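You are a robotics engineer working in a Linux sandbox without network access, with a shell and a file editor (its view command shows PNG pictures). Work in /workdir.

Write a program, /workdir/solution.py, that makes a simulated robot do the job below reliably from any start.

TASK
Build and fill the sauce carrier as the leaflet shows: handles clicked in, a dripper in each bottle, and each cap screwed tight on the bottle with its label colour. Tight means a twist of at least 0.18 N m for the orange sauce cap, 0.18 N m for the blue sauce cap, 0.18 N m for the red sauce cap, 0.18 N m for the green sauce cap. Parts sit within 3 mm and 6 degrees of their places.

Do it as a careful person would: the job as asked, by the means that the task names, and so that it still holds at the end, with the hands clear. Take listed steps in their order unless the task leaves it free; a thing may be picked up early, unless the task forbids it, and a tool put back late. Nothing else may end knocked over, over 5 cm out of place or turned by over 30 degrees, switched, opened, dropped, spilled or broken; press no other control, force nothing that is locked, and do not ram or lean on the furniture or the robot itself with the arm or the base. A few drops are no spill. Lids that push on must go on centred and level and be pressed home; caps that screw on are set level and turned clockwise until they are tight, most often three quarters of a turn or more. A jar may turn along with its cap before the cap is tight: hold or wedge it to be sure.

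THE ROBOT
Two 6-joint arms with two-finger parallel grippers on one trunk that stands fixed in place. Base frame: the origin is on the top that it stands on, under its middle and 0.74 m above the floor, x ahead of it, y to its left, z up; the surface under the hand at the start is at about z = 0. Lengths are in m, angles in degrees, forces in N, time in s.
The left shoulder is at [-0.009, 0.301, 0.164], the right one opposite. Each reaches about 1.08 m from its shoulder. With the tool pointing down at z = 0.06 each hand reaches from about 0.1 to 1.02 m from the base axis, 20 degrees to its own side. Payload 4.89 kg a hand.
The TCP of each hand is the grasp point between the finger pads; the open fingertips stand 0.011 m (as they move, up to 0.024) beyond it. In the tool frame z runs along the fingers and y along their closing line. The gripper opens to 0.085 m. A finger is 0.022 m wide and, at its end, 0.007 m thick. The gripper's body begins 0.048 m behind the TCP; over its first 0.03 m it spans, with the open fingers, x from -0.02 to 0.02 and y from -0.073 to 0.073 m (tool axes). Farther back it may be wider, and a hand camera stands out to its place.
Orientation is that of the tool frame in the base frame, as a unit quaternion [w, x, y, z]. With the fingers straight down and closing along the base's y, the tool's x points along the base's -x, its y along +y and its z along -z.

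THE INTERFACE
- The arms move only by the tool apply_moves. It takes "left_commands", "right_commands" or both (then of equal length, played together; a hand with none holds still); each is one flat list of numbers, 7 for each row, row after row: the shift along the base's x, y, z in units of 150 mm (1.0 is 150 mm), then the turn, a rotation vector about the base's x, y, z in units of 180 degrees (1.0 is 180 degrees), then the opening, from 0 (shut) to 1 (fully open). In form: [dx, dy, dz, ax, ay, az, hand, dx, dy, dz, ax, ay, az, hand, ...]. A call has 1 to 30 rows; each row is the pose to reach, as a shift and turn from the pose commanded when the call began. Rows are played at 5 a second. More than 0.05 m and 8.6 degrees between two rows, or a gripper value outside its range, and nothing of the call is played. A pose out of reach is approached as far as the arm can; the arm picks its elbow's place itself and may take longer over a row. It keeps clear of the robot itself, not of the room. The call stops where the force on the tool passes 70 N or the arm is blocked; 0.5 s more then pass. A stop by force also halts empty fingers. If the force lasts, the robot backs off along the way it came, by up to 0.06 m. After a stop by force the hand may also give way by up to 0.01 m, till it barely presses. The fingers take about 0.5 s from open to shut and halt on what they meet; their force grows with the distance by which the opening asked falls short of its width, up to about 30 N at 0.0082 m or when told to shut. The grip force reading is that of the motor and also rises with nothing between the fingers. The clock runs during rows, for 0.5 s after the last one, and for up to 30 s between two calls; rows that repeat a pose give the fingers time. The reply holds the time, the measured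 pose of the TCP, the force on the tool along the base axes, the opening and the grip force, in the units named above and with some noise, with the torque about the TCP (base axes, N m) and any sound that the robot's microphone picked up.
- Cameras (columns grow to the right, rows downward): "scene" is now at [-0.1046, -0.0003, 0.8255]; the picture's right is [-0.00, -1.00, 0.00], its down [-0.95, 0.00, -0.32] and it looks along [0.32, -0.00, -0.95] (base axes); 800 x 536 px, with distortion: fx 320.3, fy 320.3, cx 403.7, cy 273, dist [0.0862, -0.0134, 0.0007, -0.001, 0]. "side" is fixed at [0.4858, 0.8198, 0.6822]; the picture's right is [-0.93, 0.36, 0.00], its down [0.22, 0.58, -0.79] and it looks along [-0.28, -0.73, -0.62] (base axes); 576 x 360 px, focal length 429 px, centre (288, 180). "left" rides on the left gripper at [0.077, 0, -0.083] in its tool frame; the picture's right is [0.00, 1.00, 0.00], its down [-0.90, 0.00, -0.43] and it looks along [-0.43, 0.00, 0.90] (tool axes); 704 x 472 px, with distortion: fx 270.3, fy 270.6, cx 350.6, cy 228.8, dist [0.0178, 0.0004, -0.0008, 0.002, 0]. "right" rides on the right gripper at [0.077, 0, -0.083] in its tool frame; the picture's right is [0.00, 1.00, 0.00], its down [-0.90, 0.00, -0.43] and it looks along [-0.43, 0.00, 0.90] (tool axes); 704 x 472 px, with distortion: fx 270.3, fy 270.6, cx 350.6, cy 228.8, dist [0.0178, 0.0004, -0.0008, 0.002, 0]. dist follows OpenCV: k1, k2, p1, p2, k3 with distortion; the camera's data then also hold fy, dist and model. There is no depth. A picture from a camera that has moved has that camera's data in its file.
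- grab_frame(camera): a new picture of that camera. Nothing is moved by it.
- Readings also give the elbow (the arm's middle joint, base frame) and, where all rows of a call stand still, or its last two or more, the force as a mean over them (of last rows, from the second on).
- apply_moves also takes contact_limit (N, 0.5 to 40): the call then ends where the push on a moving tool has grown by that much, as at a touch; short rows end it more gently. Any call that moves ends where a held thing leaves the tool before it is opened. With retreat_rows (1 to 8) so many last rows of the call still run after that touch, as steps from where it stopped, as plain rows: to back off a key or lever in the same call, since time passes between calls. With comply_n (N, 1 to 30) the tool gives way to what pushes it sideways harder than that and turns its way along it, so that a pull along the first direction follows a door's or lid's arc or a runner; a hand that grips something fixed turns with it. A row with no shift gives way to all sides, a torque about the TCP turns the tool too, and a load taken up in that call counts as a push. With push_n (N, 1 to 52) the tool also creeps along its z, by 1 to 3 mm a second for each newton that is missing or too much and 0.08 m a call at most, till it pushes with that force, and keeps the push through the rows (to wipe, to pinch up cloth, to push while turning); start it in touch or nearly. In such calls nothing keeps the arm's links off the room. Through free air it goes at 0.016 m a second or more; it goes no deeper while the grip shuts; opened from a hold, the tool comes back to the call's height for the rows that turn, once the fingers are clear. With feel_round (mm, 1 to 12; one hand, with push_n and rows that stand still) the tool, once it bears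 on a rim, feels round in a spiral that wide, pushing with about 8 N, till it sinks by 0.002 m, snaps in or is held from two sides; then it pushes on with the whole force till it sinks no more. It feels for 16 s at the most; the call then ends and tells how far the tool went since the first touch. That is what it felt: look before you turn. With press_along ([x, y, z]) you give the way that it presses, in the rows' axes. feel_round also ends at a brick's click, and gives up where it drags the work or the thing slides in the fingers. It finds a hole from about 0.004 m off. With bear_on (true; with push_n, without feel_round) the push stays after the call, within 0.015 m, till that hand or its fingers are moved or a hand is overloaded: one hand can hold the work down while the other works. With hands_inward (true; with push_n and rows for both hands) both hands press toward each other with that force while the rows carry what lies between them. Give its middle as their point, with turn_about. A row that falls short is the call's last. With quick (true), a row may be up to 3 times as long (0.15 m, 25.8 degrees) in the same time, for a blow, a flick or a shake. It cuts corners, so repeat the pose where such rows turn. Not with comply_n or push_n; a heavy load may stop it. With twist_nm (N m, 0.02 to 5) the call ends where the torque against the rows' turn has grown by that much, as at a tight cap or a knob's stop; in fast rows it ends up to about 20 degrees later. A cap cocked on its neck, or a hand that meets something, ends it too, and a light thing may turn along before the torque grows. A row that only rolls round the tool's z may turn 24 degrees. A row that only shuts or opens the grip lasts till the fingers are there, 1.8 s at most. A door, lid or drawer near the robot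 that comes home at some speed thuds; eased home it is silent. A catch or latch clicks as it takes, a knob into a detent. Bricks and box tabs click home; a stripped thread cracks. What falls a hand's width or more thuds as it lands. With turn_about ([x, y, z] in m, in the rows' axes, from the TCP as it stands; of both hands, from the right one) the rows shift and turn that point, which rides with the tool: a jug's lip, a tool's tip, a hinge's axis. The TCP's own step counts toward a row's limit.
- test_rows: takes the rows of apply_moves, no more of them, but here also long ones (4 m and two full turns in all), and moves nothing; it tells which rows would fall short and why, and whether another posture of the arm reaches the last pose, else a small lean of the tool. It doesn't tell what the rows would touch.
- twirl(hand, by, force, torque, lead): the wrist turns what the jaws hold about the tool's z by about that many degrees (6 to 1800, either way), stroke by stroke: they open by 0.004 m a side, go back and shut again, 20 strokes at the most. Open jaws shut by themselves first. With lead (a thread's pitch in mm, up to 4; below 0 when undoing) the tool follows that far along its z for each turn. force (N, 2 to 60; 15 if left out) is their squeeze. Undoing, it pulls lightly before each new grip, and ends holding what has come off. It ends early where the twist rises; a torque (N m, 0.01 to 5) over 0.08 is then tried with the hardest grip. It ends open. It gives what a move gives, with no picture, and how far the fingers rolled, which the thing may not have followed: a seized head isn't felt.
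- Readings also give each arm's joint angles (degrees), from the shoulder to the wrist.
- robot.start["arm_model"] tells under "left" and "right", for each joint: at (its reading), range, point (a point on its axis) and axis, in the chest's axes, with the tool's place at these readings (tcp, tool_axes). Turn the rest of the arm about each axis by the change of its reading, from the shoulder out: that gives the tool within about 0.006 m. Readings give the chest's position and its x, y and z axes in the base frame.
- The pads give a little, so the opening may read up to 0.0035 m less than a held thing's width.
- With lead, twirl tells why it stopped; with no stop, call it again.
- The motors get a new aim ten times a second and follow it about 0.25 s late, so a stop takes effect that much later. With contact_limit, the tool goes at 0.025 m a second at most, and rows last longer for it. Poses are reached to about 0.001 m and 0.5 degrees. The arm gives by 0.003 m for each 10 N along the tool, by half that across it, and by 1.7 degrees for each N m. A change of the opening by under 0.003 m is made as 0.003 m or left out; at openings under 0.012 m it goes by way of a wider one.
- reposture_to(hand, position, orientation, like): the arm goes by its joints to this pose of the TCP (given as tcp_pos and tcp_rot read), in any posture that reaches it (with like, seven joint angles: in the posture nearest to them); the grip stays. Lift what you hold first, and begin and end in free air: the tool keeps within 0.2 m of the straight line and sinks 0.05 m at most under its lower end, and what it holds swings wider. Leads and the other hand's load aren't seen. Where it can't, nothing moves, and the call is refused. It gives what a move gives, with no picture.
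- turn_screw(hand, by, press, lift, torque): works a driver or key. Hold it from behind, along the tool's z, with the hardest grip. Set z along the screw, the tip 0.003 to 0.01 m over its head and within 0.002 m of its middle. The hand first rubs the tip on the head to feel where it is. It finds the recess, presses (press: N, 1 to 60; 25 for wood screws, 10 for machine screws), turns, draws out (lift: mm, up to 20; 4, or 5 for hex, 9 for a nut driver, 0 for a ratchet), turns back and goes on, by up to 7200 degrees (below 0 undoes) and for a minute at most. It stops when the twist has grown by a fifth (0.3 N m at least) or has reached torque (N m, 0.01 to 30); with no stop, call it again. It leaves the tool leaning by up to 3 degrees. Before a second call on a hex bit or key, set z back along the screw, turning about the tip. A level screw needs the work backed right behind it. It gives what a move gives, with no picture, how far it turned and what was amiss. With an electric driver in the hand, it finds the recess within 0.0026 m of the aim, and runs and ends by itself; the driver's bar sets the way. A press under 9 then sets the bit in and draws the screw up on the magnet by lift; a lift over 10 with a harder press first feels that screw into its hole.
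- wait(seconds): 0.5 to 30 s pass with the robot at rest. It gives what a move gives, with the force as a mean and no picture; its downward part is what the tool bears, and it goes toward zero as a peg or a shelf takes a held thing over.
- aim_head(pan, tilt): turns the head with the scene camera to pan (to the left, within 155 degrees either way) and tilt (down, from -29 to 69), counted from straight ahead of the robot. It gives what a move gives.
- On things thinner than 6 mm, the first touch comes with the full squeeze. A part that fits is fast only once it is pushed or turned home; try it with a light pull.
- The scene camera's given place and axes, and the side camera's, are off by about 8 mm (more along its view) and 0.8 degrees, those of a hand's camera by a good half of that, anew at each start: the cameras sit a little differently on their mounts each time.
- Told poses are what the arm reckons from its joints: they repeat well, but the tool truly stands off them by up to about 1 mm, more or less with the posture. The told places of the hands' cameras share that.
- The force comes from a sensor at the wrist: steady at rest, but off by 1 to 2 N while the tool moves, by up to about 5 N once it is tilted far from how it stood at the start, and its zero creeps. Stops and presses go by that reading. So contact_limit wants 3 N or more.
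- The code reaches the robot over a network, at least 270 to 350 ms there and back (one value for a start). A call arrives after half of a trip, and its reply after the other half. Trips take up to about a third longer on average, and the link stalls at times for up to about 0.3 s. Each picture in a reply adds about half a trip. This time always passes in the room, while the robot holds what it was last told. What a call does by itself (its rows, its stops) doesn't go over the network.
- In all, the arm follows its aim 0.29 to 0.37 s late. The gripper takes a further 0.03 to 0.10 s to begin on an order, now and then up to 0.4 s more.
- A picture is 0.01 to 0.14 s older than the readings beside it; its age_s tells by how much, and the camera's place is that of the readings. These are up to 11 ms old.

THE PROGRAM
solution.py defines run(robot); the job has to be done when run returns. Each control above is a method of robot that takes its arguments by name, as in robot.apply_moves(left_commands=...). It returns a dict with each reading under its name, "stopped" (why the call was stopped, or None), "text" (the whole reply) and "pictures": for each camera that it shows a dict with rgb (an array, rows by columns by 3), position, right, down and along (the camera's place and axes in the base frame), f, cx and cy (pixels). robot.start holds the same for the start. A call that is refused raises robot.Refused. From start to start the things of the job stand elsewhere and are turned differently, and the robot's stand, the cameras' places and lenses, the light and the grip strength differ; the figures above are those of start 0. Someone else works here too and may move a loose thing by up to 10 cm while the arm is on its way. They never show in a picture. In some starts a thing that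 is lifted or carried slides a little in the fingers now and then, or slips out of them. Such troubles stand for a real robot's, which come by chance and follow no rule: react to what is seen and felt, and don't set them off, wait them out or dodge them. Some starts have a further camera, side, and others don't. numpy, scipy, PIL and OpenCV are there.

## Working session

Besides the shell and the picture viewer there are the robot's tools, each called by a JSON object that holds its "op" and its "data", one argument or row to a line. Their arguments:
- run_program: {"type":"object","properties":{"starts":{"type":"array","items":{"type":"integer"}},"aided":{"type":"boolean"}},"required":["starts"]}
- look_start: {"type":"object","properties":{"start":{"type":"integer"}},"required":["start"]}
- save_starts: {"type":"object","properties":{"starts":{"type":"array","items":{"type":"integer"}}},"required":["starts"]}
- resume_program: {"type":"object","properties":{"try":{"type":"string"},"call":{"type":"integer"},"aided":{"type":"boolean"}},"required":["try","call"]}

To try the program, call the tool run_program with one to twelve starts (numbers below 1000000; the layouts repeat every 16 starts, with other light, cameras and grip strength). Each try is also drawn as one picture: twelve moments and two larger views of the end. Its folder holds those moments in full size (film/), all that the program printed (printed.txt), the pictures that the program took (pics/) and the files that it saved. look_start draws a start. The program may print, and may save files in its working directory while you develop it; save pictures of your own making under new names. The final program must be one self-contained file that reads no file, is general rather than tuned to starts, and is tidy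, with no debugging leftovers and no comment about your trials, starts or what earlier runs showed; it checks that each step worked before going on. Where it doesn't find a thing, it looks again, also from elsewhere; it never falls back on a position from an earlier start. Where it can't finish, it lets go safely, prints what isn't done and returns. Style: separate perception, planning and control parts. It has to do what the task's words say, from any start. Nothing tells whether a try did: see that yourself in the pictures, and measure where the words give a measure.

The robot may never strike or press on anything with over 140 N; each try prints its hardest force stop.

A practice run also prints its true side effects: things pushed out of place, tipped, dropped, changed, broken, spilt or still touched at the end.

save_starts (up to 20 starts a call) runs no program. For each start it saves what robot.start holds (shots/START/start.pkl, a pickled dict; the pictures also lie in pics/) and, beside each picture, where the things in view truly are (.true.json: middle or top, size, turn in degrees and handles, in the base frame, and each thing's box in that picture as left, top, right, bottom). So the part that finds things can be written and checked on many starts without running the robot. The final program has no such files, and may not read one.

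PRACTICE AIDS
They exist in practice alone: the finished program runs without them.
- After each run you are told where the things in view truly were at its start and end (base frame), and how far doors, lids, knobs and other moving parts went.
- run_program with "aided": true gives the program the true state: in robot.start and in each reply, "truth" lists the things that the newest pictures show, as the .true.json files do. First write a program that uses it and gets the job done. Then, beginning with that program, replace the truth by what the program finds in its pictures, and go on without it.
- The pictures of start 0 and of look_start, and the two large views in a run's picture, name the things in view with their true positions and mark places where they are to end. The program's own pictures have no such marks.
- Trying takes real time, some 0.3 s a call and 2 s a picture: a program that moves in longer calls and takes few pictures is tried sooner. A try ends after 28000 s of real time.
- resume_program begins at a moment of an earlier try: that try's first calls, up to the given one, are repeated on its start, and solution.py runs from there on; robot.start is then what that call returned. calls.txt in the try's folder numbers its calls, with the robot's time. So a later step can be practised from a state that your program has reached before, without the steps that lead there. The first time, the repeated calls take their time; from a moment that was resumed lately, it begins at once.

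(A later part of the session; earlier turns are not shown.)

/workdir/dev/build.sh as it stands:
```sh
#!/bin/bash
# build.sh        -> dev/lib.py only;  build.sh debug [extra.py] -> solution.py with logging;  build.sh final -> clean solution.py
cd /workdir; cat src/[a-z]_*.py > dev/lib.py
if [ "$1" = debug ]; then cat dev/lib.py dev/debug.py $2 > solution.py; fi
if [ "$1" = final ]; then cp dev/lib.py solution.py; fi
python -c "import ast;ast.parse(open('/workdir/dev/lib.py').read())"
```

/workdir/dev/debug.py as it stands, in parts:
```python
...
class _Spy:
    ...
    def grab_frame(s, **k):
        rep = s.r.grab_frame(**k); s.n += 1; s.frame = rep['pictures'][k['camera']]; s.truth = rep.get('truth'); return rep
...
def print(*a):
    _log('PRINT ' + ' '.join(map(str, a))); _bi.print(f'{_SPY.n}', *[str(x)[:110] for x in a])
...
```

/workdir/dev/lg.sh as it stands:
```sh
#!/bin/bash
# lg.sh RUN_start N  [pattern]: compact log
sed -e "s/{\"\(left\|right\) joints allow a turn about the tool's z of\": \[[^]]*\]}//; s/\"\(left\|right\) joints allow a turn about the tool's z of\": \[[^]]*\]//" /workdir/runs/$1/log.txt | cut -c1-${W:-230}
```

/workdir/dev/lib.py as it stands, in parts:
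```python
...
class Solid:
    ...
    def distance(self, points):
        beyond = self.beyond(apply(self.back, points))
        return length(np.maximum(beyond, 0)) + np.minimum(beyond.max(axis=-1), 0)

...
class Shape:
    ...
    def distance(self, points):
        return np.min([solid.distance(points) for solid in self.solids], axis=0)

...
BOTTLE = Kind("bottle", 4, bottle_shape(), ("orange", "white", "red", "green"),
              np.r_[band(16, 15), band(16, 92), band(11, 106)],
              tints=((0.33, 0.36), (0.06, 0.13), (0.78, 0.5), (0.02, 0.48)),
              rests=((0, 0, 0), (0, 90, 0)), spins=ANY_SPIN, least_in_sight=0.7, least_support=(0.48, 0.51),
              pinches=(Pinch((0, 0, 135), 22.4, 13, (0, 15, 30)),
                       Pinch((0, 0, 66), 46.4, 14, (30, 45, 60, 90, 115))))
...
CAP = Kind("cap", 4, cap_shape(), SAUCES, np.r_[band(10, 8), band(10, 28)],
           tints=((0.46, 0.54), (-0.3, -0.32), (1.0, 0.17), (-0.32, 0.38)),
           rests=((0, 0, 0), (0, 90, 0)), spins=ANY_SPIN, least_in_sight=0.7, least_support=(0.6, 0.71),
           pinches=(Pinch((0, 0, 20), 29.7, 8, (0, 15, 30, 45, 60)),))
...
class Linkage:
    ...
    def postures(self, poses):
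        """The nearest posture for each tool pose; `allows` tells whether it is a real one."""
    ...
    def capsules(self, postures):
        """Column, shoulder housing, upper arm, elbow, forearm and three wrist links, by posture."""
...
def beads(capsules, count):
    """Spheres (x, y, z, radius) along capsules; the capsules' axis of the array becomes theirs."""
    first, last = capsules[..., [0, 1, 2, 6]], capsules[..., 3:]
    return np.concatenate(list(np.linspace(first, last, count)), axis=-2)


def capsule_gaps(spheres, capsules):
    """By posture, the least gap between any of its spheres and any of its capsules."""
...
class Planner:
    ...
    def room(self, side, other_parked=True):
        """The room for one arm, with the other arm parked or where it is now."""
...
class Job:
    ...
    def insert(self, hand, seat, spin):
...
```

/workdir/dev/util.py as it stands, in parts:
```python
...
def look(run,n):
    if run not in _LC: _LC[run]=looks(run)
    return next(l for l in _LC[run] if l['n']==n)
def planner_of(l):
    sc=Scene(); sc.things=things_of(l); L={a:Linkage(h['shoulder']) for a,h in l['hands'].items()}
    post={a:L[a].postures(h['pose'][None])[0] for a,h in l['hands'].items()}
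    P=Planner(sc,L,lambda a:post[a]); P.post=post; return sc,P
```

{"op": "run_program", "data": {
  "starts": [18,34,36,20,38,41,44,47,32,40],
  "aided": true
}}

```text
start 18: the program ran to its end; ended at 1685 s after 737 calls; force stops 0; side effects: none; picture: runs/022_start18/film.png
truly, at the start (base frame, m): sauce carrier base middle [0.309, 0.59, 0.036], turned -91.0 degrees; notched side slat middle [0.405, 0.9, 0.032], turned -90.0 degrees; notched side slat middle [0.347, 0.9, 0.032], turned -90.0 degrees; divider middle [0.285, 0.988, 0.032], turned -90.0 degrees; divider middle [0.285, 0.9, 0.032], turned -90.0 degrees; divider middle [0.285, 0.812, 0.032], turned -90.0 degrees; comeback sauce bottle middle [0.251, 0.24, 0.075], turned -90.0 degrees; white dripper middle [0.391, 0.389, 0.015], turned -90.0 degrees; ranch sauce bottle middle [0.391, 0.239, 0.075], turned -90.0 degrees; white dripper middle [0.321, 0.39, 0.015], turned -90.0 degrees; hot pepper sauce bottle middle [0.039, 0.13, 0.023], turned 169.0 degrees; green tomato sauce bottle middle [0.321, 0.24, 0.075], turned -90.0 degrees; white dripper middle [0.181, 0.39, 0.015], turned -90.0 degrees; wire carrier handle middle [0.205, 0.96, 0.041], turned 0.0 degrees; wire carrier handle middle [0.205, 0.84, 0.041], turned 0.0 degrees; orange sauce cap middle [0.321, 0.315, 0.019], turned -90.0 degrees
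truly, at the end (base frame, m): sauce carrier base middle [0.309, 0.592, 0.036], turned -91.0 degrees; notched side slat middle [0.339, 0.592, 0.04], turned -91.0 degrees; notched side slat middle [0.278, 0.593, 0.04], turned -91.0 degrees; divider middle [0.308, 0.592, 0.04], turned 179.0 degrees; divider middle [0.308, 0.536, 0.04], turned 179.0 degrees; divider middle [0.31, 0.649, 0.04], turned 179.0 degrees; comeback sauce bottle middle [0.309, 0.678, 0.083], turned -133.0 degrees; white dripper middle [0.308, 0.562, 0.156], turned -175.0 degrees; ranch sauce bottle middle [0.308, 0.621, 0.083], turned -137.0 degrees; white dripper middle [0.308, 0.621, 0.156], turned -167.0 degrees; hot pepper sauce bottle middle [0.309, 0.562, 0.083], turned -19.0 degrees; green tomato sauce bottle middle [0.308, 0.508, 0.083], turned -156.0 degrees; white dripper middle [0.309, 0.508, 0.156], turned 174.0 degrees; wire carrier handle middle [0.307, 0.464, 0.089], turned -91.0 degrees; orange sauce cap middle [0.309, 0.678, 0.155], turned 12.0 degrees; blue sauce cap middle [0.308, 0.621, 0.155], turned 58.0 degrees
39 Trying another viewpoint: the left arm has no free way.
737 The carrier is built and filled.
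calls 737 sim 1684 cpu 236

start 34: the program ran to its end; ended at 1685 s after 762 calls; force stops 0; side effects: none; picture: runs/022_start34/film.png
truly, at the start (base frame, m): sauce carrier base middle [0.309, 0.59, 0.036], turned -91.0 degrees; notched side slat middle [0.405, 0.9, 0.032], turned -90.0 degrees; notched side slat middle [0.347, 0.9, 0.032], turned -90.0 degrees; divider middle [0.285, 0.988, 0.032], turned -90.0 degrees; divider middle [0.285, 0.9, 0.032], turned -90.0 degrees; divider middle [0.285, 0.812, 0.032], turned -90.0 degrees; comeback sauce bottle middle [0.251, 0.24, 0.075], turned -90.0 degrees; white dripper middle [0.391, 0.389, 0.015], turned -90.0 degrees; ranch sauce bottle middle [0.391, 0.239, 0.075], turned -90.0 degrees; white dripper middle [0.321, 0.39, 0.015], turned -90.0 degrees; hot pepper sauce bottle middle [0.039, 0.13, 0.023], turned 169.0 degrees; white dripper middle [0.251, 0.39, 0.015], turned -90.0 degrees; green tomato sauce bottle middle [0.321, 0.24, 0.075], turned -90.0 degrees; white dripper middle [0.181, 0.39, 0.015], turned -90.0 degrees; wire carrier handle middle [0.205, 0.96, 0.041], turned 0.0 degrees; wire carrier handle middle [0.205, 0.84, 0.041], turned 0.0 degrees
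truly, at the end (base frame, m): sauce carrier base middle [0.308, 0.591, 0.036], turned -91.0 degrees; notched side slat middle [0.338, 0.591, 0.04], turned -91.0 degrees; notched side slat middle [0.277, 0.592, 0.04], turned -91.0 degrees; divider middle [0.308, 0.534, 0.04], turned 179.0 degrees; divider middle [0.308, 0.648, 0.04], turned 180.0 degrees; divider middle [0.308, 0.592, 0.04], turned 179.0 degrees; comeback sauce bottle middle [0.31, 0.677, 0.083], turned -163.0 degrees; white dripper middle [0.307, 0.506, 0.156], turned 166.0 degrees; ranch sauce bottle middle [0.309, 0.621, 0.083], turned -137.0 degrees; hot pepper sauce bottle middle [0.308, 0.563, 0.083], turned -11.0 degrees; green tomato sauce bottle middle [0.307, 0.506, 0.083], turned -156.0 degrees; wire carrier handle middle [0.307, 0.463, 0.089], turned -91.0 degrees; wire carrier handle middle [0.31, 0.719, 0.089], turned -91.0 degrees; orange sauce cap middle [0.31, 0.677, 0.155], turned 8.0 degrees; blue sauce cap middle [0.309, 0.621, 0.155], turned -13.0 degrees; red sauce cap middle [0.308, 0.563, 0.155], turned -54.0 degrees
69 Setback: the slat slipped out of the fingers.
762 The carrier is built and filled.
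calls 762 sim 1685 cpu 208

start 36: the program ran to its end; ended at 1906 s after 914 calls; force stops 0; side effects: none; picture: runs/022_start36/film.png
truly, at the start (base frame, m): sauce carrier base middle [0.237, 0.013, 0.036], turned 163.0 degrees; notched side slat middle [0.406, 0.3, 0.032], turned -90.0 degrees; notched side slat middle [0.348, 0.3, 0.032], turned -90.0 degrees; divider middle [0.286, 0.388, 0.032], turned -90.0 degrees; divider middle [0.286, 0.3, 0.032], turned -90.0 degrees; divider middle [0.286, 0.212, 0.032], turned -90.0 degrees; comeback sauce bottle middle [0.25, -0.36, 0.075], turned -90.0 degrees; white dripper middle [0.39, -0.179, 0.014], turned 52.0 degrees; ranch sauce bottle middle [0.39, -0.36, 0.075], turned -90.0 degrees; white dripper middle [0.301, -0.176, 0.015], turned -125.0 degrees; hot pepper sauce bottle middle [0.369, -0.212, 0.026], turned 108.0 degrees; white dripper middle [0.25, -0.21, 0.015], turned -90.0 degrees; green tomato sauce bottle middle [0.32, -0.36, 0.075], turned -90.0 degrees; white dripper middle [0.18, -0.21, 0.015], turned -90.0 degrees; wire carrier handle middle [0.206, 0.36, 0.041], turned 0.0 degrees; wire carrier handle middle [0.206, 0.24, 0.041], turned 0.0 degrees
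truly, at the end (base frame, m): sauce carrier base middle [0.25, 0.01, 0.036], turned 150.0 degrees; notched side slat middle [0.235, -0.016, 0.04], turned -30.0 degrees; notched side slat middle [0.266, 0.037, 0.04], turned -30.0 degrees; divider middle [0.299, -0.018, 0.04], turned -120.0 degrees; divider middle [0.251, 0.01, 0.04], turned -120.0 degrees; divider middle [0.201, 0.039, 0.04], turned 60.0 degrees; comeback sauce bottle middle [0.324, -0.031, 0.083], turned -164.0 degrees; white dripper middle [0.176, 0.052, 0.156], turned -172.0 degrees; ranch sauce bottle middle [0.273, -0.004, 0.083], turned -171.0 degrees; white dripper middle [0.325, -0.032, 0.156], turned 114.0 degrees; hot pepper sauce bottle middle [0.223, 0.026, 0.083], turned 54.0 degrees; white dripper middle [0.223, 0.026, 0.156], turned 152.0 degrees; green tomato sauce bottle middle [0.176, 0.052, 0.083], turned -140.0 degrees; white dripper middle [0.274, -0.004, 0.156], turned 141.0 degrees; wire carrier handle middle [0.14, 0.075, 0.089], turned -30.0 degrees; wire carrier handle middle [0.361, -0.054, 0.089], turned -30.0 degrees
482 Setback: the bottle does not stay in the middle of its cell.
914 The carrier is built and filled.
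calls 914 sim 1906 cpu 206

start 20: the program ran to its end; ended at 1656 s after 705 calls; force stops 0; side effects: none; picture: runs/022_start20/film.png
truly, at the start (base frame, m): sauce carrier base middle [0.237, 0.013, 0.036], turned 163.0 degrees; notched side slat middle [0.406, 0.299, 0.032], turned -90.0 degrees; notched side slat middle [0.348, 0.3, 0.032], turned -90.0 degrees; divider middle [0.286, 0.388, 0.032], turned -90.0 degrees; divider middle [0.286, 0.3, 0.032], turned -90.0 degrees; divider middle [0.286, 0.212, 0.032], turned -90.0 degrees; comeback sauce bottle middle [0.25, -0.36, 0.075], turned -90.0 degrees; white dripper middle [0.39, -0.179, 0.014], turned 52.0 degrees; ranch sauce bottle middle [0.39, -0.36, 0.075], turned -90.0 degrees; white dripper middle [0.301, -0.176, 0.015], turned -125.0 degrees; hot pepper sauce bottle middle [0.369, -0.212, 0.026], turned 108.0 degrees; white dripper middle [0.25, -0.21, 0.015], turned -90.0 degrees; green tomato sauce bottle middle [0.32, -0.36, 0.075], turned -90.0 degrees; white dripper middle [0.18, -0.21, 0.015], turned -90.0 degrees; wire carrier handle middle [0.206, 0.36, 0.041], turned 0.0 degrees; wire carrier handle middle [0.206, 0.24, 0.041], turned 0.0 degrees
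truly, at the end (base frame, m): sauce carrier base middle [0.282, -0.038, 0.036], turned 163.0 degrees; notched side slat middle [0.274, -0.067, 0.04], turned 163.0 degrees; notched side slat middle [0.292, -0.008, 0.04], turned 163.0 degrees; divider middle [0.229, -0.022, 0.04], turned -107.0 degrees; divider middle [0.337, -0.053, 0.04], turned -107.0 degrees; divider middle [0.283, -0.037, 0.04], turned -107.0 degrees; comeback sauce bottle middle [0.364, -0.061, 0.083], turned -168.0 degrees; white dripper middle [0.2, -0.013, 0.156], turned 142.0 degrees; ranch sauce bottle middle [0.309, -0.046, 0.083], turned 159.0 degrees; white dripper middle [0.365, -0.061, 0.156], turned 124.0 degrees; hot pepper sauce bottle middle [0.255, -0.03, 0.083], turned 61.0 degrees; white dripper middle [0.309, -0.046, 0.156], turned 160.0 degrees; green tomato sauce bottle middle [0.2, -0.013, 0.083], turned 148.0 degrees; white dripper middle [0.255, -0.03, 0.156], turned 157.0 degrees; wire carrier handle middle [0.16, 0.0, 0.089], turned -17.0 degrees; wire carrier handle middle [0.405, -0.074, 0.089], turned -17.0 degrees
36 Setback: the base is not where it was.
705 The carrier is built and filled.
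calls 705 sim 1656 cpu 231

start 38: the program ran to its end; ended at 1486 s after 696 calls; force stops 0; side effects: none; picture: runs/022_start38/film.png
truly, at the start (base frame, m): sauce carrier base middle [0.304, 0.518, 0.036], turned -158.0 degrees; notched side slat middle [0.454, 0.843, 0.032], turned -91.0 degrees; notched side slat middle [0.396, 0.843, 0.032], turned -91.0 degrees; divider middle [0.335, 0.932, 0.032], turned -91.0 degrees; divider middle [0.334, 0.844, 0.032], turned -91.0 degrees; divider middle [0.333, 0.756, 0.032], turned -91.0 degrees; comeback sauce bottle middle [0.3, 0.19, 0.075], turned -90.0 degrees; white dripper middle [0.44, 0.34, 0.015], turned -90.0 degrees; ranch sauce bottle middle [0.44, 0.19, 0.075], turned -90.0 degrees; white dripper middle [0.37, 0.34, 0.015], turned -90.0 degrees; hot pepper sauce bottle middle [0.243, 0.105, 0.071], turned -89.0 degrees; white dripper middle [0.3, 0.34, 0.015], turned -90.0 degrees; green tomato sauce bottle middle [0.37, 0.19, 0.075], turned -90.0 degrees; white dripper middle [0.23, 0.34, 0.015], turned -90.0 degrees; wire carrier handle middle [0.255, 0.905, 0.041], turned -1.0 degrees; wire carrier handle middle [0.253, 0.785, 0.041], turned -1.0 degrees
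truly, at the end (base frame, m): sauce carrier base middle [0.325, 0.54, 0.036], turned 161.0 degrees; notched side slat middle [0.315, 0.511, 0.04], turned -19.0 degrees; notched side slat middle [0.335, 0.569, 0.04], turned -19.0 degrees; divider middle [0.271, 0.56, 0.04], turned -109.0 degrees; divider middle [0.379, 0.522, 0.04], turned -109.0 degrees; divider middle [0.325, 0.541, 0.04], turned -109.0 degrees; comeback sauce bottle middle [0.406, 0.512, 0.083], turned -171.0 degrees; white dripper middle [0.298, 0.55, 0.156], turned -162.0 degrees; ranch sauce bottle middle [0.352, 0.532, 0.083], turned -167.0 degrees; white dripper middle [0.244, 0.568, 0.156], turned -161.0 degrees; hot pepper sauce bottle middle [0.298, 0.55, 0.083], turned -109.0 degrees; green tomato sauce bottle middle [0.244, 0.568, 0.083], turned -133.0 degrees; wire carrier handle middle [0.204, 0.583, 0.089], turned -19.0 degrees; wire carrier handle middle [0.446, 0.499, 0.089], turned -20.0 degrees; orange sauce cap middle [0.406, 0.512, 0.155], turned -59.0 degrees; blue sauce cap middle [0.352, 0.532, 0.155], turned 147.0 degrees
90 Setback: the divider slipped out of the fingers.
321 Setback: the fingers did not close on the dripper.
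696 The carrier is built and filled.
calls 696 sim 1486 cpu 232

start 41: the program ran to its end; ended at 1617 s after 740 calls; force stops 0; side effects: none; picture: runs/022_start41/film.png
truly, at the start (base frame, m): sauce carrier base middle [0.309, 0.582, 0.036], turned 18.0 degrees; notched side slat middle [0.455, 0.85, 0.032], turned -90.0 degrees; notched side slat middle [0.397, 0.85, 0.032], turned -90.0 degrees; divider middle [0.335, 0.938, 0.032], turned -90.0 degrees; divider middle [0.335, 0.85, 0.032], turned -90.0 degrees; divider middle [0.335, 0.762, 0.032], turned -90.0 degrees; comeback sauce bottle middle [0.3, 0.19, 0.075], turned -90.0 degrees; white dripper middle [0.44, 0.34, 0.015], turned -90.0 degrees; ranch sauce bottle middle [0.44, 0.19, 0.075], turned -90.0 degrees; white dripper middle [0.37, 0.34, 0.015], turned -90.0 degrees; hot pepper sauce bottle middle [0.1, 0.165, 0.071], turned 31.0 degrees; white dripper middle [0.3, 0.34, 0.015], turned -90.0 degrees; green tomato sauce bottle middle [0.37, 0.19, 0.075], turned -90.0 degrees; white dripper middle [0.23, 0.34, 0.015], turned -90.0 degrees; wire carrier handle middle [0.255, 0.91, 0.041], turned 0.0 degrees; wire carrier handle middle [0.255, 0.79, 0.041], turned 0.0 degrees
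truly, at the end (base frame, m): sauce carrier base middle [0.34, 0.594, 0.036], turned 4.0 degrees; notched side slat middle [0.336, 0.625, 0.04], turned -176.0 degrees; notched side slat middle [0.341, 0.563, 0.04], turned 4.0 degrees; divider middle [0.395, 0.599, 0.04], turned -86.0 degrees; divider middle [0.282, 0.59, 0.04], turned -86.0 degrees; divider middle [0.339, 0.594, 0.04], turned -86.0 degrees; comeback sauce bottle middle [0.255, 0.588, 0.083], turned -138.0 degrees; white dripper middle [0.254, 0.588, 0.156], turned -167.0 degrees; ranch sauce bottle middle [0.309, 0.591, 0.083], turned -132.0 degrees; white dripper middle [0.424, 0.601, 0.156], turned 139.0 degrees; hot pepper sauce bottle middle [0.367, 0.596, 0.083], turned -2.0 degrees; white dripper middle [0.309, 0.591, 0.156], turned -175.0 degrees; green tomato sauce bottle middle [0.425, 0.601, 0.083], turned 172.0 degrees; wire carrier handle middle [0.212, 0.585, 0.089], turned 4.0 degrees; wire carrier handle middle [0.467, 0.604, 0.089], turned 4.0 degrees; orange sauce cap middle [0.255, 0.588, 0.155], turned -12.0 degrees
740 The carrier is built and filled.
calls 740 sim 1617 cpu 203

start 44: the program ran to its end; ended at 1566 s after 718 calls; force stops 0; side effects: none; picture: runs/022_start44/film.png
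truly, at the start (base frame, m): sauce carrier base middle [0.331, 0.283, 0.036], turned 178.0 degrees; notched side slat middle [0.455, 0.65, 0.032], turned -90.0 degrees; notched side slat middle [0.397, 0.65, 0.032], turned -90.0 degrees; divider middle [0.335, 0.738, 0.032], turned -90.0 degrees; divider middle [0.335, 0.65, 0.032], turned -90.0 degrees; divider middle [0.335, 0.562, 0.032], turned -90.0 degrees; comeback sauce bottle middle [0.3, -0.01, 0.075], turned -90.0 degrees; white dripper middle [0.44, 0.14, 0.015], turned -90.0 degrees; ranch sauce bottle middle [0.44, -0.01, 0.075], turned -90.0 degrees; white dripper middle [0.37, 0.14, 0.015], turned -90.0 degrees; hot pepper sauce bottle middle [0.126, -0.041, 0.071], turned 172.0 degrees; white dripper middle [0.3, 0.14, 0.015], turned -90.0 degrees; green tomato sauce bottle middle [0.37, -0.01, 0.075], turned -90.0 degrees; white dripper middle [0.23, 0.14, 0.015], turned -90.0 degrees; wire carrier handle middle [0.255, 0.71, 0.041], turned 0.0 degrees; wire carrier handle middle [0.255, 0.59, 0.041], turned 0.0 degrees
truly, at the end (base frame, m): sauce carrier base middle [0.331, 0.27, 0.036], turned -170.0 degrees; notched side slat middle [0.337, 0.24, 0.04], turned -170.0 degrees; notched side slat middle [0.326, 0.301, 0.04], turned -170.0 degrees; divider middle [0.388, 0.281, 0.04], turned -80.0 degrees; divider middle [0.276, 0.26, 0.04], turned -80.0 degrees; divider middle [0.331, 0.271, 0.04], turned -80.0 degrees; comeback sauce bottle middle [0.415, 0.285, 0.083], turned -171.0 degrees; white dripper middle [0.246, 0.255, 0.156], turned 156.0 degrees; ranch sauce bottle middle [0.358, 0.276, 0.083], turned -171.0 degrees; white dripper middle [0.303, 0.265, 0.156], turned 171.0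 degrees; hot pepper sauce bottle middle [0.303, 0.264, 0.083], turned 87.0 degrees; white dripper middle [0.416, 0.285, 0.156], turned 169.0 degrees; green tomato sauce bottle middle [0.246, 0.255, 0.083], turned 175.0 degrees; white dripper middle [0.358, 0.277, 0.156], turned 173.0 degrees; wire carrier handle middle [0.205, 0.247, 0.089], turned -170.0 degrees; wire carrier handle middle [0.457, 0.293, 0.089], turned -169.0 degrees
302 Setback: the fingers did not close on the dripper.
718 The carrier is built and filled.
calls 718 sim 1565 cpu 197

start 47: the program ran to its end; ended at 1477 s after 712 calls; force stops 0; side effects: none; picture: runs/022_start47/film.png
truly, at the start (base frame, m): sauce carrier base middle [0.306, 0.252, 0.036], turned -24.0 degrees; notched side slat middle [0.455, 0.55, 0.032], turned -90.0 degrees; notched side slat middle [0.397, 0.55, 0.032], turned -90.0 degrees; divider middle [0.335, 0.638, 0.032], turned -90.0 degrees; divider middle [0.335, 0.55, 0.032], turned -90.0 degrees; divider middle [0.335, 0.462, 0.032], turned -90.0 degrees; comeback sauce bottle middle [0.3, -0.11, 0.075], turned -90.0 degrees; white dripper middle [0.44, 0.04, 0.015], turned -90.0 degrees; ranch sauce bottle middle [0.44, -0.11, 0.075], turned -90.0 degrees; white dripper middle [0.37, 0.04, 0.015], turned -90.0 degrees; hot pepper sauce bottle middle [0.06, -0.105, 0.071], turned -103.0 degrees; white dripper middle [0.3, 0.04, 0.015], turned -90.0 degrees; green tomato sauce bottle middle [0.37, -0.11, 0.075], turned -90.0 degrees; white dripper middle [0.23, 0.04, 0.015], turned -90.0 degrees; wire carrier handle middle [0.255, 0.61, 0.041], turned 0.0 degrees; wire carrier handle middle [0.255, 0.49, 0.041], turned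 0.0 degrees
truly, at the end (base frame, m): sauce carrier base middle [0.277, 0.19, 0.036], turned -10.0 degrees; notched side slat middle [0.282, 0.22, 0.04], turned -10.0 degrees; notched side slat middle [0.272, 0.16, 0.04], turned 170.0 degrees; divider middle [0.22, 0.2, 0.04], turned -99.0 degrees; divider middle [0.276, 0.19, 0.04], turned -100.0 degrees; divider middle [0.333, 0.18, 0.04], turned -100.0 degrees; comeback sauce bottle middle [0.192, 0.203, 0.083], turned 167.0 degrees; white dripper middle [0.248, 0.194, 0.156], turned 117.0 degrees; ranch sauce bottle middle [0.249, 0.194, 0.083], turned 165.0 degrees; white dripper middle [0.361, 0.175, 0.156], turned 173.0 degrees; hot pepper sauce bottle middle [0.304, 0.183, 0.083], turned -174.0 degrees; white dripper middle [0.304, 0.183, 0.156], turned 165.0 degrees; green tomato sauce bottle middle [0.361, 0.174, 0.083], turned -177.0 degrees; white dripper middle [0.192, 0.203, 0.156], turned 171.0 degrees; wire carrier handle middle [0.151, 0.211, 0.089], turned 170.0 degrees; wire carrier handle middle [0.403, 0.169, 0.089], turned -10.0 degrees
33 Setback: the fingers did not close on the base.
454 Setback: the bottle does not stay in the middle of its cell.
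712 The carrier is built and filled.
calls 712 sim 1477 cpu 219

start 32: the program ran to its end; ended at 924 s after 342 calls; force stops 0; side effects: none; picture: runs/022_start32/film.png
truly, at the start (base frame, m): sauce carrier base middle [0.23, -0.019, 0.036], turned -34.0 degrees; notched side slat middle [0.406, 0.3, 0.032], turned -90.0 degrees; notched side slat middle [0.348, 0.3, 0.032], turned -90.0 degrees; divider middle [0.286, 0.388, 0.032], turned -90.0 degrees; divider middle [0.286, 0.3, 0.032], turned -90.0 degrees; divider middle [0.286, 0.212, 0.032], turned -90.0 degrees; comeback sauce bottle middle [0.25, -0.36, 0.075], turned -90.0 degrees; white dripper middle [0.39, -0.21, 0.015], turned -90.0 degrees; ranch sauce bottle middle [0.39, -0.36, 0.075], turned -90.0 degrees; white dripper middle [0.32, -0.21, 0.015], turned -90.0 degrees; hot pepper sauce bottle middle [-0.048, -0.181, 0.023], turned 44.0 degrees; white dripper middle [0.25, -0.21, 0.015], turned -90.0 degrees; green tomato sauce bottle middle [0.32, -0.36, 0.075], turned -90.0 degrees; white dripper middle [0.18, -0.21, 0.015], turned -90.0 degrees; wire carrier handle middle [0.206, 0.36, 0.041], turned 0.0 degrees; wire carrier handle middle [0.206, 0.24, 0.041], turned 0.0 degrees
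truly, at the end (base frame, m): sauce carrier base middle [0.228, -0.018, 0.036], turned -48.0 degrees; notched side slat middle [0.251, 0.003, 0.04], turned -48.0 degrees; notched side slat middle [0.205, -0.037, 0.04], turned -48.0 degrees; divider middle [0.228, -0.017, 0.04], turned -138.0 degrees; divider middle [0.267, -0.059, 0.04], turned -138.0 degrees; divider middle [0.19, 0.026, 0.04], turned -139.0 degrees; comeback sauce bottle middle [0.172, 0.045, 0.083], turned -6.0 degrees; white dripper middle [0.39, -0.21, 0.015], turned -90.0 degrees; ranch sauce bottle middle [0.323, -0.325, 0.026], turned -130.0 degrees; white dripper middle [0.32, -0.21, 0.015], turned -90.0 degrees; hot pepper sauce bottle middle [0.249, -0.04, 0.083], turned -178.0 degrees; white dripper middle [0.25, -0.21, 0.015], turned -90.0 degrees; green tomato sauce bottle middle [0.286, -0.085, 0.083], turned -40.0 degrees; white dripper middle [0.18, -0.21, 0.015], turned -90.0 degrees; wire carrier handle middle [0.206, 0.36, 0.041], turned 0.0 degrees; wire carrier handle middle [0.206, 0.24, 0.041], turned 0.0 degrees
47 Trying another viewpoint: the right arm has no free way.
213 Setback: the bottle slipped out of the fingers.
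295 Setback: the left hand met something.
301 Setback: the left hand met something.
307 Setback: the left arm fell short of its aim.
313 Setback: the left arm fell short of its aim.
319 Setback: the left arm fell short of its aim.
325 Setback: the left arm fell short of its aim.
330 Setback: the left arm fell short of its aim.
336 Setback: the left hand met something.
342 Not done: blue bottle, orange dripper, blue dripper, red dripper, green dripper, orange cap, blue cap, red cap
calls 342 sim 924 cpu 263

start 40: the program ran to its end; ended at 1517 s after 743 calls; force stops 0; side effects: none; picture: runs/022_start40/film.png
truly, at the start (base frame, m): sauce carrier base middle [0.348, 0.253, 0.036], turned -131.0 degrees; notched side slat middle [0.455, 0.55, 0.032], turned -90.0 degrees; notched side slat middle [0.397, 0.55, 0.032], turned -90.0 degrees; divider middle [0.335, 0.638, 0.032], turned -90.0 degrees; divider middle [0.335, 0.55, 0.032], turned -90.0 degrees; divider middle [0.335, 0.462, 0.032], turned -90.0 degrees; comeback sauce bottle middle [0.3, -0.11, 0.075], turned -90.0 degrees; white dripper middle [0.44, 0.04, 0.015], turned -90.0 degrees; ranch sauce bottle middle [0.44, -0.11, 0.075], turned -90.0 degrees; white dripper middle [0.37, 0.04, 0.015], turned -90.0 degrees; hot pepper sauce bottle middle [0.149, -0.14, 0.071], turned -116.0 degrees; white dripper middle [0.3, 0.04, 0.015], turned -90.0 degrees; green tomato sauce bottle middle [0.37, -0.11, 0.075], turned -90.0 degrees; white dripper middle [0.23, 0.04, 0.015], turned -90.0 degrees; wire carrier handle middle [0.255, 0.61, 0.041], turned 0.0 degrees; wire carrier handle middle [0.255, 0.49, 0.041], turned 0.0 degrees
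truly, at the end (base frame, m): sauce carrier base middle [0.349, 0.254, 0.036], turned -132.0 degrees; notched side slat middle [0.373, 0.235, 0.04], turned -131.0 degrees; notched side slat middle [0.327, 0.275, 0.04], turned -131.0 degrees; divider middle [0.313, 0.212, 0.04], turned 138.0 degrees; divider middle [0.387, 0.298, 0.04], turned 138.0 degrees; divider middle [0.35, 0.255, 0.04], turned 138.0 degrees; comeback sauce bottle middle [0.406, 0.317, 0.083], turned -150.0 degrees; ranch sauce bottle middle [0.367, 0.275, 0.083], turned 159.0 degrees; hot pepper sauce bottle middle [0.329, 0.234, 0.083], turned 179.0 degrees; green tomato sauce bottle middle [0.292, 0.19, 0.083], turned -179.0 degrees; wire carrier handle middle [0.264, 0.158, 0.089], turned -132.0 degrees; wire carrier handle middle [0.434, 0.351, 0.089], turned 48.0 degrees; orange sauce cap middle [0.406, 0.317, 0.155], turned -51.0 degrees; blue sauce cap middle [0.367, 0.275, 0.155], turned 67.0 degrees; red sauce cap middle [0.329, 0.234, 0.155], turned -28.0 degrees; green sauce cap middle [0.292, 0.19, 0.155], turned -81.0 degrees
122 Setback: the divider slipped out of the fingers.
533 Setback: the fingers did not close on the cap.
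743 The carrier is built and filled.
calls 743 sim 1517 cpu 147
```

```bash
cd /workdir; ls runs/022_start32; cat > dev/lc.sh <<'EOF'
#!/bin/bash
# lc.sh RUN_startS FROM TO : very compact log
W=400 /workdir/dev/lg.sh $1 | grep -v "  route ->\|update cpu[0-9.]* $\| n1  p" | awk -v a=$2 -v b=$3 '($1>=a && $1<=b)' | sed -e "s/{'stopped': 'stopped in row \([0-9]*\).*/STOP\1/; s/{'contact_limit': [0-9]*}/cl/; s/ cpu[0-9.]*//; s/  */ /g" | cut -d' ' -f1,3- | cut -c1-${C:-170}
EOF
chmod +x dev/lc.sh; C=260 dev/lc.sh 022_start32 288 313
```

```text
calls.txt
film
film.png
log.txt
looks.pkl
pics
printed.txt
solution.py
288 mv r n17 p[ 322.4 -575.8 301.1] w35.9 F[-0.2 0.4 -0.3] T[-0.07 -0.03 0.02] 
289 mv r n17 p[-184.7 -715.6 342. ] w35.9 F[0.1 0.8 0.2] T[-0.1 0.02 -0.01] 
289 route [ 2.62 0.36 0.42 -0. 0. -0. ] [-1.15 0.65 0.14 -0.48 0.22 -2.75] 0.0850 []
290 mv l n21 p[300.4 746.3 343.6] w60.4 F[-0.6 0.5 0.2] T[-0.1 -0.08 -0.01] 
291 mv l n21 p[453.6 257.4 345.6] w60.4 F[ 0. 0.9 -0.4] T[-0.14 0.02 -0.01] 
292 mv l n21 p[ 296.3 -304.3 94.7] w60.4 F[-0.2 -0.8 -0.6] T[ 0.08 -0.03 0.03] 
293 closeup True <blue bottle [ 377.8 -372.5 27. ] y139.7 up0.00 loose> moved[-0.03 -0.03 -0.01] sup0.49 true-est[-0.6 1.6 -1. ] yaw-130.0 tilt90
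294 mv l n3 p[ 309.8 -314.5 68.2] w60.4 F[ 0. -0.9 -1. ] T[ 0.09 -0.01 0.03] 
295 mv l n9 cl p[ 325.1 -330.4 49.6] w60.4 F[-0.1 -1.1 -1.2] T[ 0.1 -0.07 0.06] STOP9
295 PRINT Setback: the left hand met something.
295 recover 
296 mv l n5 p[ 297.1 -306.4 108.6] w60.4 F[-0.1 -1.1 -1.3] T[ 0.09 -0.07 0.04] {'hardest press of base, trunk or arm so far': '76 N', 'stops so far': 1}
297 find base bottle
297 pick_up <blue bottle [ 378.2 -371.8 27. ] y139.9 up0.00 loose> T(left w46.4 lean60 c3.24)
297 stand_before left <blue bottle [ 378.2 -371.8 27. ] y139.9 up0.00 loose> [-6.6 0. 69.8] 0.0604
297 route [-1.15 0.65 0.15 -0.5 0.22 -2.75] [-1.15 0.65 0.14 -0.48 0.22 -2.75] 0.0604 []
298 mv l n2 p[ 298.2 -304.8 94.3] w60.4 F[ 0. -0.7 -1.4] T[ 0.05 -0.07 0.03] {'hardest press of base, trunk or arm so far': '76 N', 'stops so far': 1}
299 closeup True <blue bottle [ 378.1 -372.6 27. ] y139.8 up0.00 loose> moved[-0.01 -0.02 -0.02] sup0.49 true-est[-0.9 1.8 -1. ] yaw-130.0 tilt90
300 mv l n3 p[ 309.5 -314.2 68.3] w60.4 F[-1.2 -0.6 -0.9] T[ 0.05 -0.17 0.07] {'hardest press of base, trunk or arm so far': '76 N', 'stops so far': 1}
301 mv l n10 cl p[ 326.2 -330.7 43.5] w60.4 F[ 0.1 -0.3 -1.7] T[-0.02 -0.08 -0.01] STOP10
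301 PRINT Setback: the left hand met something.
301 recover 
302 mv l n5 p[ 299. -307.2 103.5] w60.4 F[ 0. -0.4 -2. ] T[-0.03 -0.11 0. ] {'hardest press of base, trunk or arm so far': '76 N', 'stops so far': 2}
303 find base bottle
303 pick_up <blue bottle [ 378.1 -371.8 27. ] y139.8 up0.00 loose> T(left w46.4 lean60 c3.24)
303 stand_before left <blue bottle [ 378.1 -371.8 27. ] y139.8 up0.00 loose> [-6.6 0. 69.8] 0.0604
303 route [-1.15 0.65 0.15 -0.49 0.23 -2.75] [-1.15 0.65 0.14 -0.48 0.22 -2.75] 0.0604 []
304 mv l n2 p[ 297.6 -304.3 94.2] w60.4 F[ 0.2 -1.2 -1.1] T[ 0.11 -0.01 0.04] {'hardest press of base, trunk or arm so far': '76 N', 'stops so far': 2}
305 closeup True <blue bottle [ 377.9 -372.1 27. ] y139.8 up0.00 loose> moved[-0.01 -0.02 -0.01] sup0.49 true-est[-0.7 1.3 -1. ] yaw-130.0 tilt90
306 mv l n3 p[ 310.5 -314.2 68. ] w60.4 F[-0.1 -1.1 -0.6] T[ 0.12 -0.02 0.07] {'hardest press of base, trunk or arm so far': '76 N', 'stops so far': 2}
307 mv l n9 cl p[ 325.5 -330.5 45.3] w60.4 F[ 0.4 -1.2 -0.3] T[0.15 0.05 0.04] {'hardest press of base, trunk or arm so far': '76 N', 'stops so far': 2}
307 PRINT Setback: the left arm fell short of its aim.
307 recover 
308 mv l n5 p[ 297. -303.3 94.1] w60.4 F[ 0.7 -1.6 -1.3] T[0.15 0.03 0.04] {'hardest press of base, trunk or arm so far': '76 N', 'stops so far': 2}
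309 find base bottle
309 pick_up <blue bottle [ 377.8 -372.2 27. ] y139.7 up0.00 loose> T(left w46.4 lean60 c3.24)
309 stand_before left <blue bottle [ 377.8 -372.2 27. ] y139.7 up0.00 loose> [-6.6 0. 69.8] 0.0604
309 route [-1.14 0.65 0.14 -0.48 0.21 -2.75] [-1.15 0.65 0.14 -0.48 0.22 -2.75] 0.0604 []
310 mv l n2 p[ 298. -304.5 93.8] w60.4 F[ 0.6 -0.7 -1.3] T[ 0.04 0.02 -0.01] {'hardest press of base, trunk or arm so far': '76 N', 'stops so far': 2}
311 closeup True <blue bottle [ 377.8 -372.5 27. ] y139.7 up0.00 loose> moved[-0.03 -0.07 -0.06] sup0.48 true-est[-0.7 1.5 -1. ] yaw-130.0 tilt90
312 mv l n3 p[ 309.2 -314.1 68.5] w60.4 F[-0.2 -0.7 -0.8] T[ 0.06 -0.06 0.04] {'hardest press of base, trunk or arm so far': '76 N', 'stops so far': 2}
313 mv l n10 cl p[ 326.4 -330.5 45.8] w60.4 F[-0.2 -0.5 -0.6] T[ 0.04 -0.04 0.04] {'hardest press of base, trunk or arm so far': '76 N', 'stops so far': 2}
313 PRINT Setback: the left arm fell short of its aim.
313 recover 
```

View /workdir/runs/022_start38/film.png

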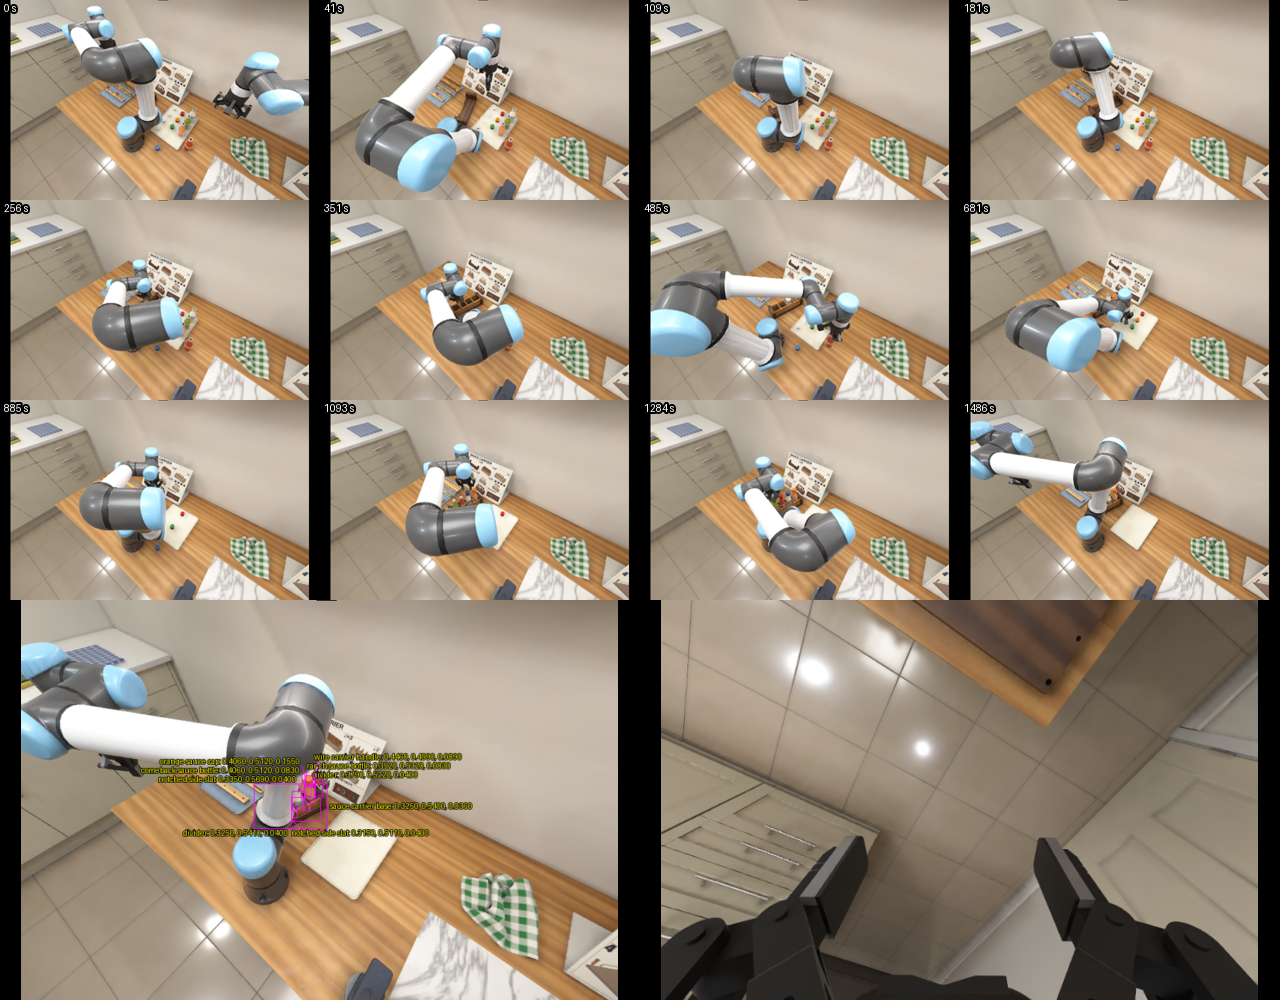

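```bash
cd /workdir; grep "^295 " runs/022_start32/log.txt | head -1 | cut -c90-700; cat > /tmp/g.py <<'EOF'
import sys; sys.path.insert(0,'/workdir/dev')
from util import *
np.set_printoptions(precision=3)
l=look('022_start32',293); sc,P=planner_of(l)
pose=l['hands']['left']['pose'].copy(); pose[:3,3]=[.326,-.3305,.046]
L=P.linkages['left']; q=L.postures(pose[None]); C=L.capsules(q)[0]; room=P.room('left',False)
for i,c in enumerate(C):
    b=beads(c[None,None],20)
    g=[(float((t.distance(b[0,:,:3])-c[6]).min()),t.sauce+t.kind.name) for t in sc.things]
    print(i,c,'%.3f %s'%min(g),capsule_gaps(b,room.capsules))
print([(t.sauce,t.kind.name,t.middle,t.state) for t in sc.things if t.kind in (BOTTLE,CAP)])
EOF
python /tmp/g.py; ls runs/022_start32/film; C=200 dev/lc.sh 022_start32 205 216
```

```text
 0.1  -0.07  0.06] {'stopped': 'stopped in row 9 (left hand): the arm was blocked (forearm on something outside); the commanded pose is now th', 'hardest press of base, trunk or arm so far': '76 N', 'stops so far': 1, 'stopped in row 9 (left hand)': 'the arm was blocked (forearm on something outside); the commanded pose is now the measured one'}
0 [0.06  0.42  0.004 0.06  0.42  0.184 0.063] 0.015 blue tray [0.319]
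1 [ 0.026  0.403  0.164 -0.083  0.352  0.164  0.06 ] 0.129 blue tray [0.27]
2 [-0.065  0.36   0.164  0.064  0.091  0.467  0.05 ] 0.203 blue tray [0.108]
3 [0.164 0.139 0.467 0.056 0.088 0.467 0.055] 0.268 orangebottle [0.095]
4 [ 0.182  0.148  0.467  0.31  -0.118  0.209  0.04 ] 0.023 greenbottle [0.224]
5 [ 0.328 -0.11   0.209  0.195 -0.173  0.209  0.041] 0.021 greenbottle [0.179]
6 [ 0.195 -0.173  0.209  0.233 -0.253  0.256  0.043] 0.085 greenbottle [0.145]
7 [ 0.226 -0.247  0.273  0.287 -0.298  0.134  0.041] 0.050 bluebottle [0.142]
[('green', 'bottle', array([ 0.286, -0.086,  0.083]), 'fitted'), ('blue', 'bottle', array([ 0.322, -0.326,  0.027]), 'loose'), ('orange', 'bottle', array([0.173, 0.044, 0.083]), 'fitted'), ('green', 'cap', array([ 0.247, -0.285,  0.019]), 'loose'), ('blue', 'cap', array([ 0.19 , -0.316,  0.019]), 'loose'), ('orange', 'cap', array([ 0.307, -0.242,  0.019]), 'loose'), ('red', 'cap', array([ 0.39 , -0.284,  0.019]), 'loose'), ('red', 'bottle', array([ 0.248, -0.041,  0.083]), 'fitted')]
00_0s.png
01_24s.png
02_52s.png
03_106s.png
04_153s.png
05_202s.png
06_282s.png
07_352s.png
08_439s.png
09_612s.png
10_760s.png
11_924s.png
205 closeup True <orange bottle [172.2 43.9 12. ] y86.5 up1.00 fitted> moved[ 0.74 -0.21 0. ] sup0.73 true-est[0.8 0.1 0. ] yaw-6.0 tilt0
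205 find base bottle
205 pick_up <blue bottle [ 390.7 -360. 4. ] y0.0 up1.00 loose> T(right w22.4 lean0 c0.59)
205 stand_before right <blue bottle [ 390.7 -360. 4. ] y0.0 up1.00 loose> [ 0. 0. 146.1] 0.0364
205 route [ 1.05 0.46 0.31 0. -0. -2.43] [-0.23 0.31 0.3 0. -0. -2.39] 0.0365 []
206 mv r n15 p[ 390.7 -359.8 220. ] w36.5 F[0.1 0.4 0.6] T[-0.07 0. -0.02] 
207 closeup True <blue bottle [ 390.1 -359. 4. ] y0.0 up1.00 loose> moved[-0. -0.01 0. ] sup0.68 true-est[-0.1 -1. -0. ] yaw-90.0 tilt0
208 mv r n3 p[ 390.2 -358.7 190.2] w36.5 F[-0.1 0.8 0.4] T[-0.1 -0.03 0.01] 
209 mv r n10 cl p[ 389.5 -358.7 150. ] w36.5 F[0.2 1. 0.7] T[-0.13 0.02 0.01] 
212 mv r n2 p[ 389.9 -358.8 150.2] w22.4 F[0.4 0.9 1.2] T[-0.07 0.07 0. ] 
213 mv r n5 p[ 389.4 -358.9 210.2] w0.0 F[-0.5 0.7 0. ] T[-0.08 -0.08 0. ] STOP5
213 PRINT Setback: the bottle slipped out of the fingers.
213 recover 
214 mv r n5 p[ 389.6 -358.7 280.1] w0.0 F[-0.4 1.2 -0.2] T[-0.17 -0.05 0. ] 
215 find base bottle
215 go_to_see [ 0.37 -0.36 0.02] 0.2400 []
215 route [-0.23 0.31 0.36 0. 0. -2.39] [-0.25 0.29 0.34 -0. 0. 0.25] 0.0000 []
216 mv r n21 p[ 370.6 -360.7 259.9] w0.0 F[-0.6 0.9 0.4] T[-0.11 -0.09 0. ] 
```

```bash
cd /workdir; grep -n "^29[4-6] \|^30[01] \|^307 \|^313 \|^319 " runs/022_start32/calls.txt; cat > /tmp/x_look.py <<'EOF'
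def run(robot):
    _bi.print({k: v for k, v in robot.start.items() if 'joint angles' in k or 'elbow' in k})
    robot.aim_head(pan=-15, tilt=62)
    for c in ('scene', 'side', 'right'):
        try: robot.grab_frame(camera=c)
        except Exception as e: _bi.print(c, e)
EOF
dev/build.sh debug /tmp/x_look.py
```

```text
294:294 794.3 s apply_moves
295:295 797.1 s apply_moves
296:296 799.0 s apply_moves
300:300 808.8 s apply_moves
301:301 812.3 s apply_moves
307:307 828.5 s apply_moves
313:313 844.1 s apply_moves
319:319 864.4 s apply_moves
```

{"op": "resume_program", "data": {
  "try": "022_start32",
  "call": 307
}}

```text
start 32: the program ran to its end; ended at 831 s after 4 calls; force stops 0; side effects: carrier bottle3 is still touched; picture: runs/023_start32/film.png
truly, at the start (base frame, m): sauce carrier base middle [0.23, -0.019, 0.036], turned -34.0 degrees; notched side slat middle [0.406, 0.3, 0.032], turned -90.0 degrees; notched side slat middle [0.348, 0.3, 0.032], turned -90.0 degrees; divider middle [0.286, 0.388, 0.032], turned -90.0 degrees; divider middle [0.286, 0.3, 0.032], turned -90.0 degrees; divider middle [0.286, 0.212, 0.032], turned -90.0 degrees; comeback sauce bottle middle [0.25, -0.36, 0.075], turned -90.0 degrees; white dripper middle [0.39, -0.21, 0.015], turned -90.0 degrees; ranch sauce bottle middle [0.39, -0.36, 0.075], turned -90.0 degrees; white dripper middle [0.32, -0.21, 0.015], turned -90.0 degrees; hot pepper sauce bottle middle [-0.048, -0.181, 0.023], turned 44.0 degrees; white dripper middle [0.25, -0.21, 0.015], turned -90.0 degrees; green tomato sauce bottle middle [0.32, -0.36, 0.075], turned -90.0 degrees; white dripper middle [0.18, -0.21, 0.015], turned -90.0 degrees; wire carrier handle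 middle [0.206, 0.36, 0.041], turned 0.0 degrees; wire carrier handle middle [0.206, 0.24, 0.041], turned 0.0 degrees
truly, at the end (base frame, m): sauce carrier base middle [0.229, -0.019, 0.036], turned -48.0 degrees; notched side slat middle [0.252, 0.002, 0.039], turned -48.0 degrees; notched side slat middle [0.206, -0.038, 0.039], turned -48.0 degrees; divider middle [0.229, -0.018, 0.04], turned -138.0 degrees; divider middle [0.268, -0.061, 0.04], turned -138.0 degrees; divider middle [0.19, 0.024, 0.04], turned -139.0 degrees; comeback sauce bottle middle [0.173, 0.044, 0.083], turned -6.0 degrees; white dripper middle [0.39, -0.21, 0.015], turned -90.0 degrees; ranch sauce bottle middle [0.323, -0.325, 0.026], turned -130.0 degrees; white dripper middle [0.32, -0.21, 0.015], turned -90.0 degrees; hot pepper sauce bottle middle [0.249, -0.041, 0.083], turned -178.0 degrees; green tomato sauce bottle middle [0.287, -0.085, 0.083], turned -40.0 degrees; white dripper middle [0.18, -0.21, 0.015], turned -90.0 degrees; wire carrier handle middle [0.206, 0.36, 0.041], turned 0.0 degrees; orange sauce cap middle [0.307, -0.243, 0.019], turned -65.0 degrees; blue sauce cap middle [0.191, -0.316, 0.019], turned -21.0 degrees
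{'left_joint angles': [64.4, 44.6, 0.0, 87.3, 160.5, 101.6, -159.0], 'left_elbow': [0.183, 0.148, 0.4672], 'right_joint angles': [-150.2, -18.3, 0.0, 105.9, 87.8, 89.7, -0.6], 'right_elbow': [0.179, -0.36, 0.5681]}
```

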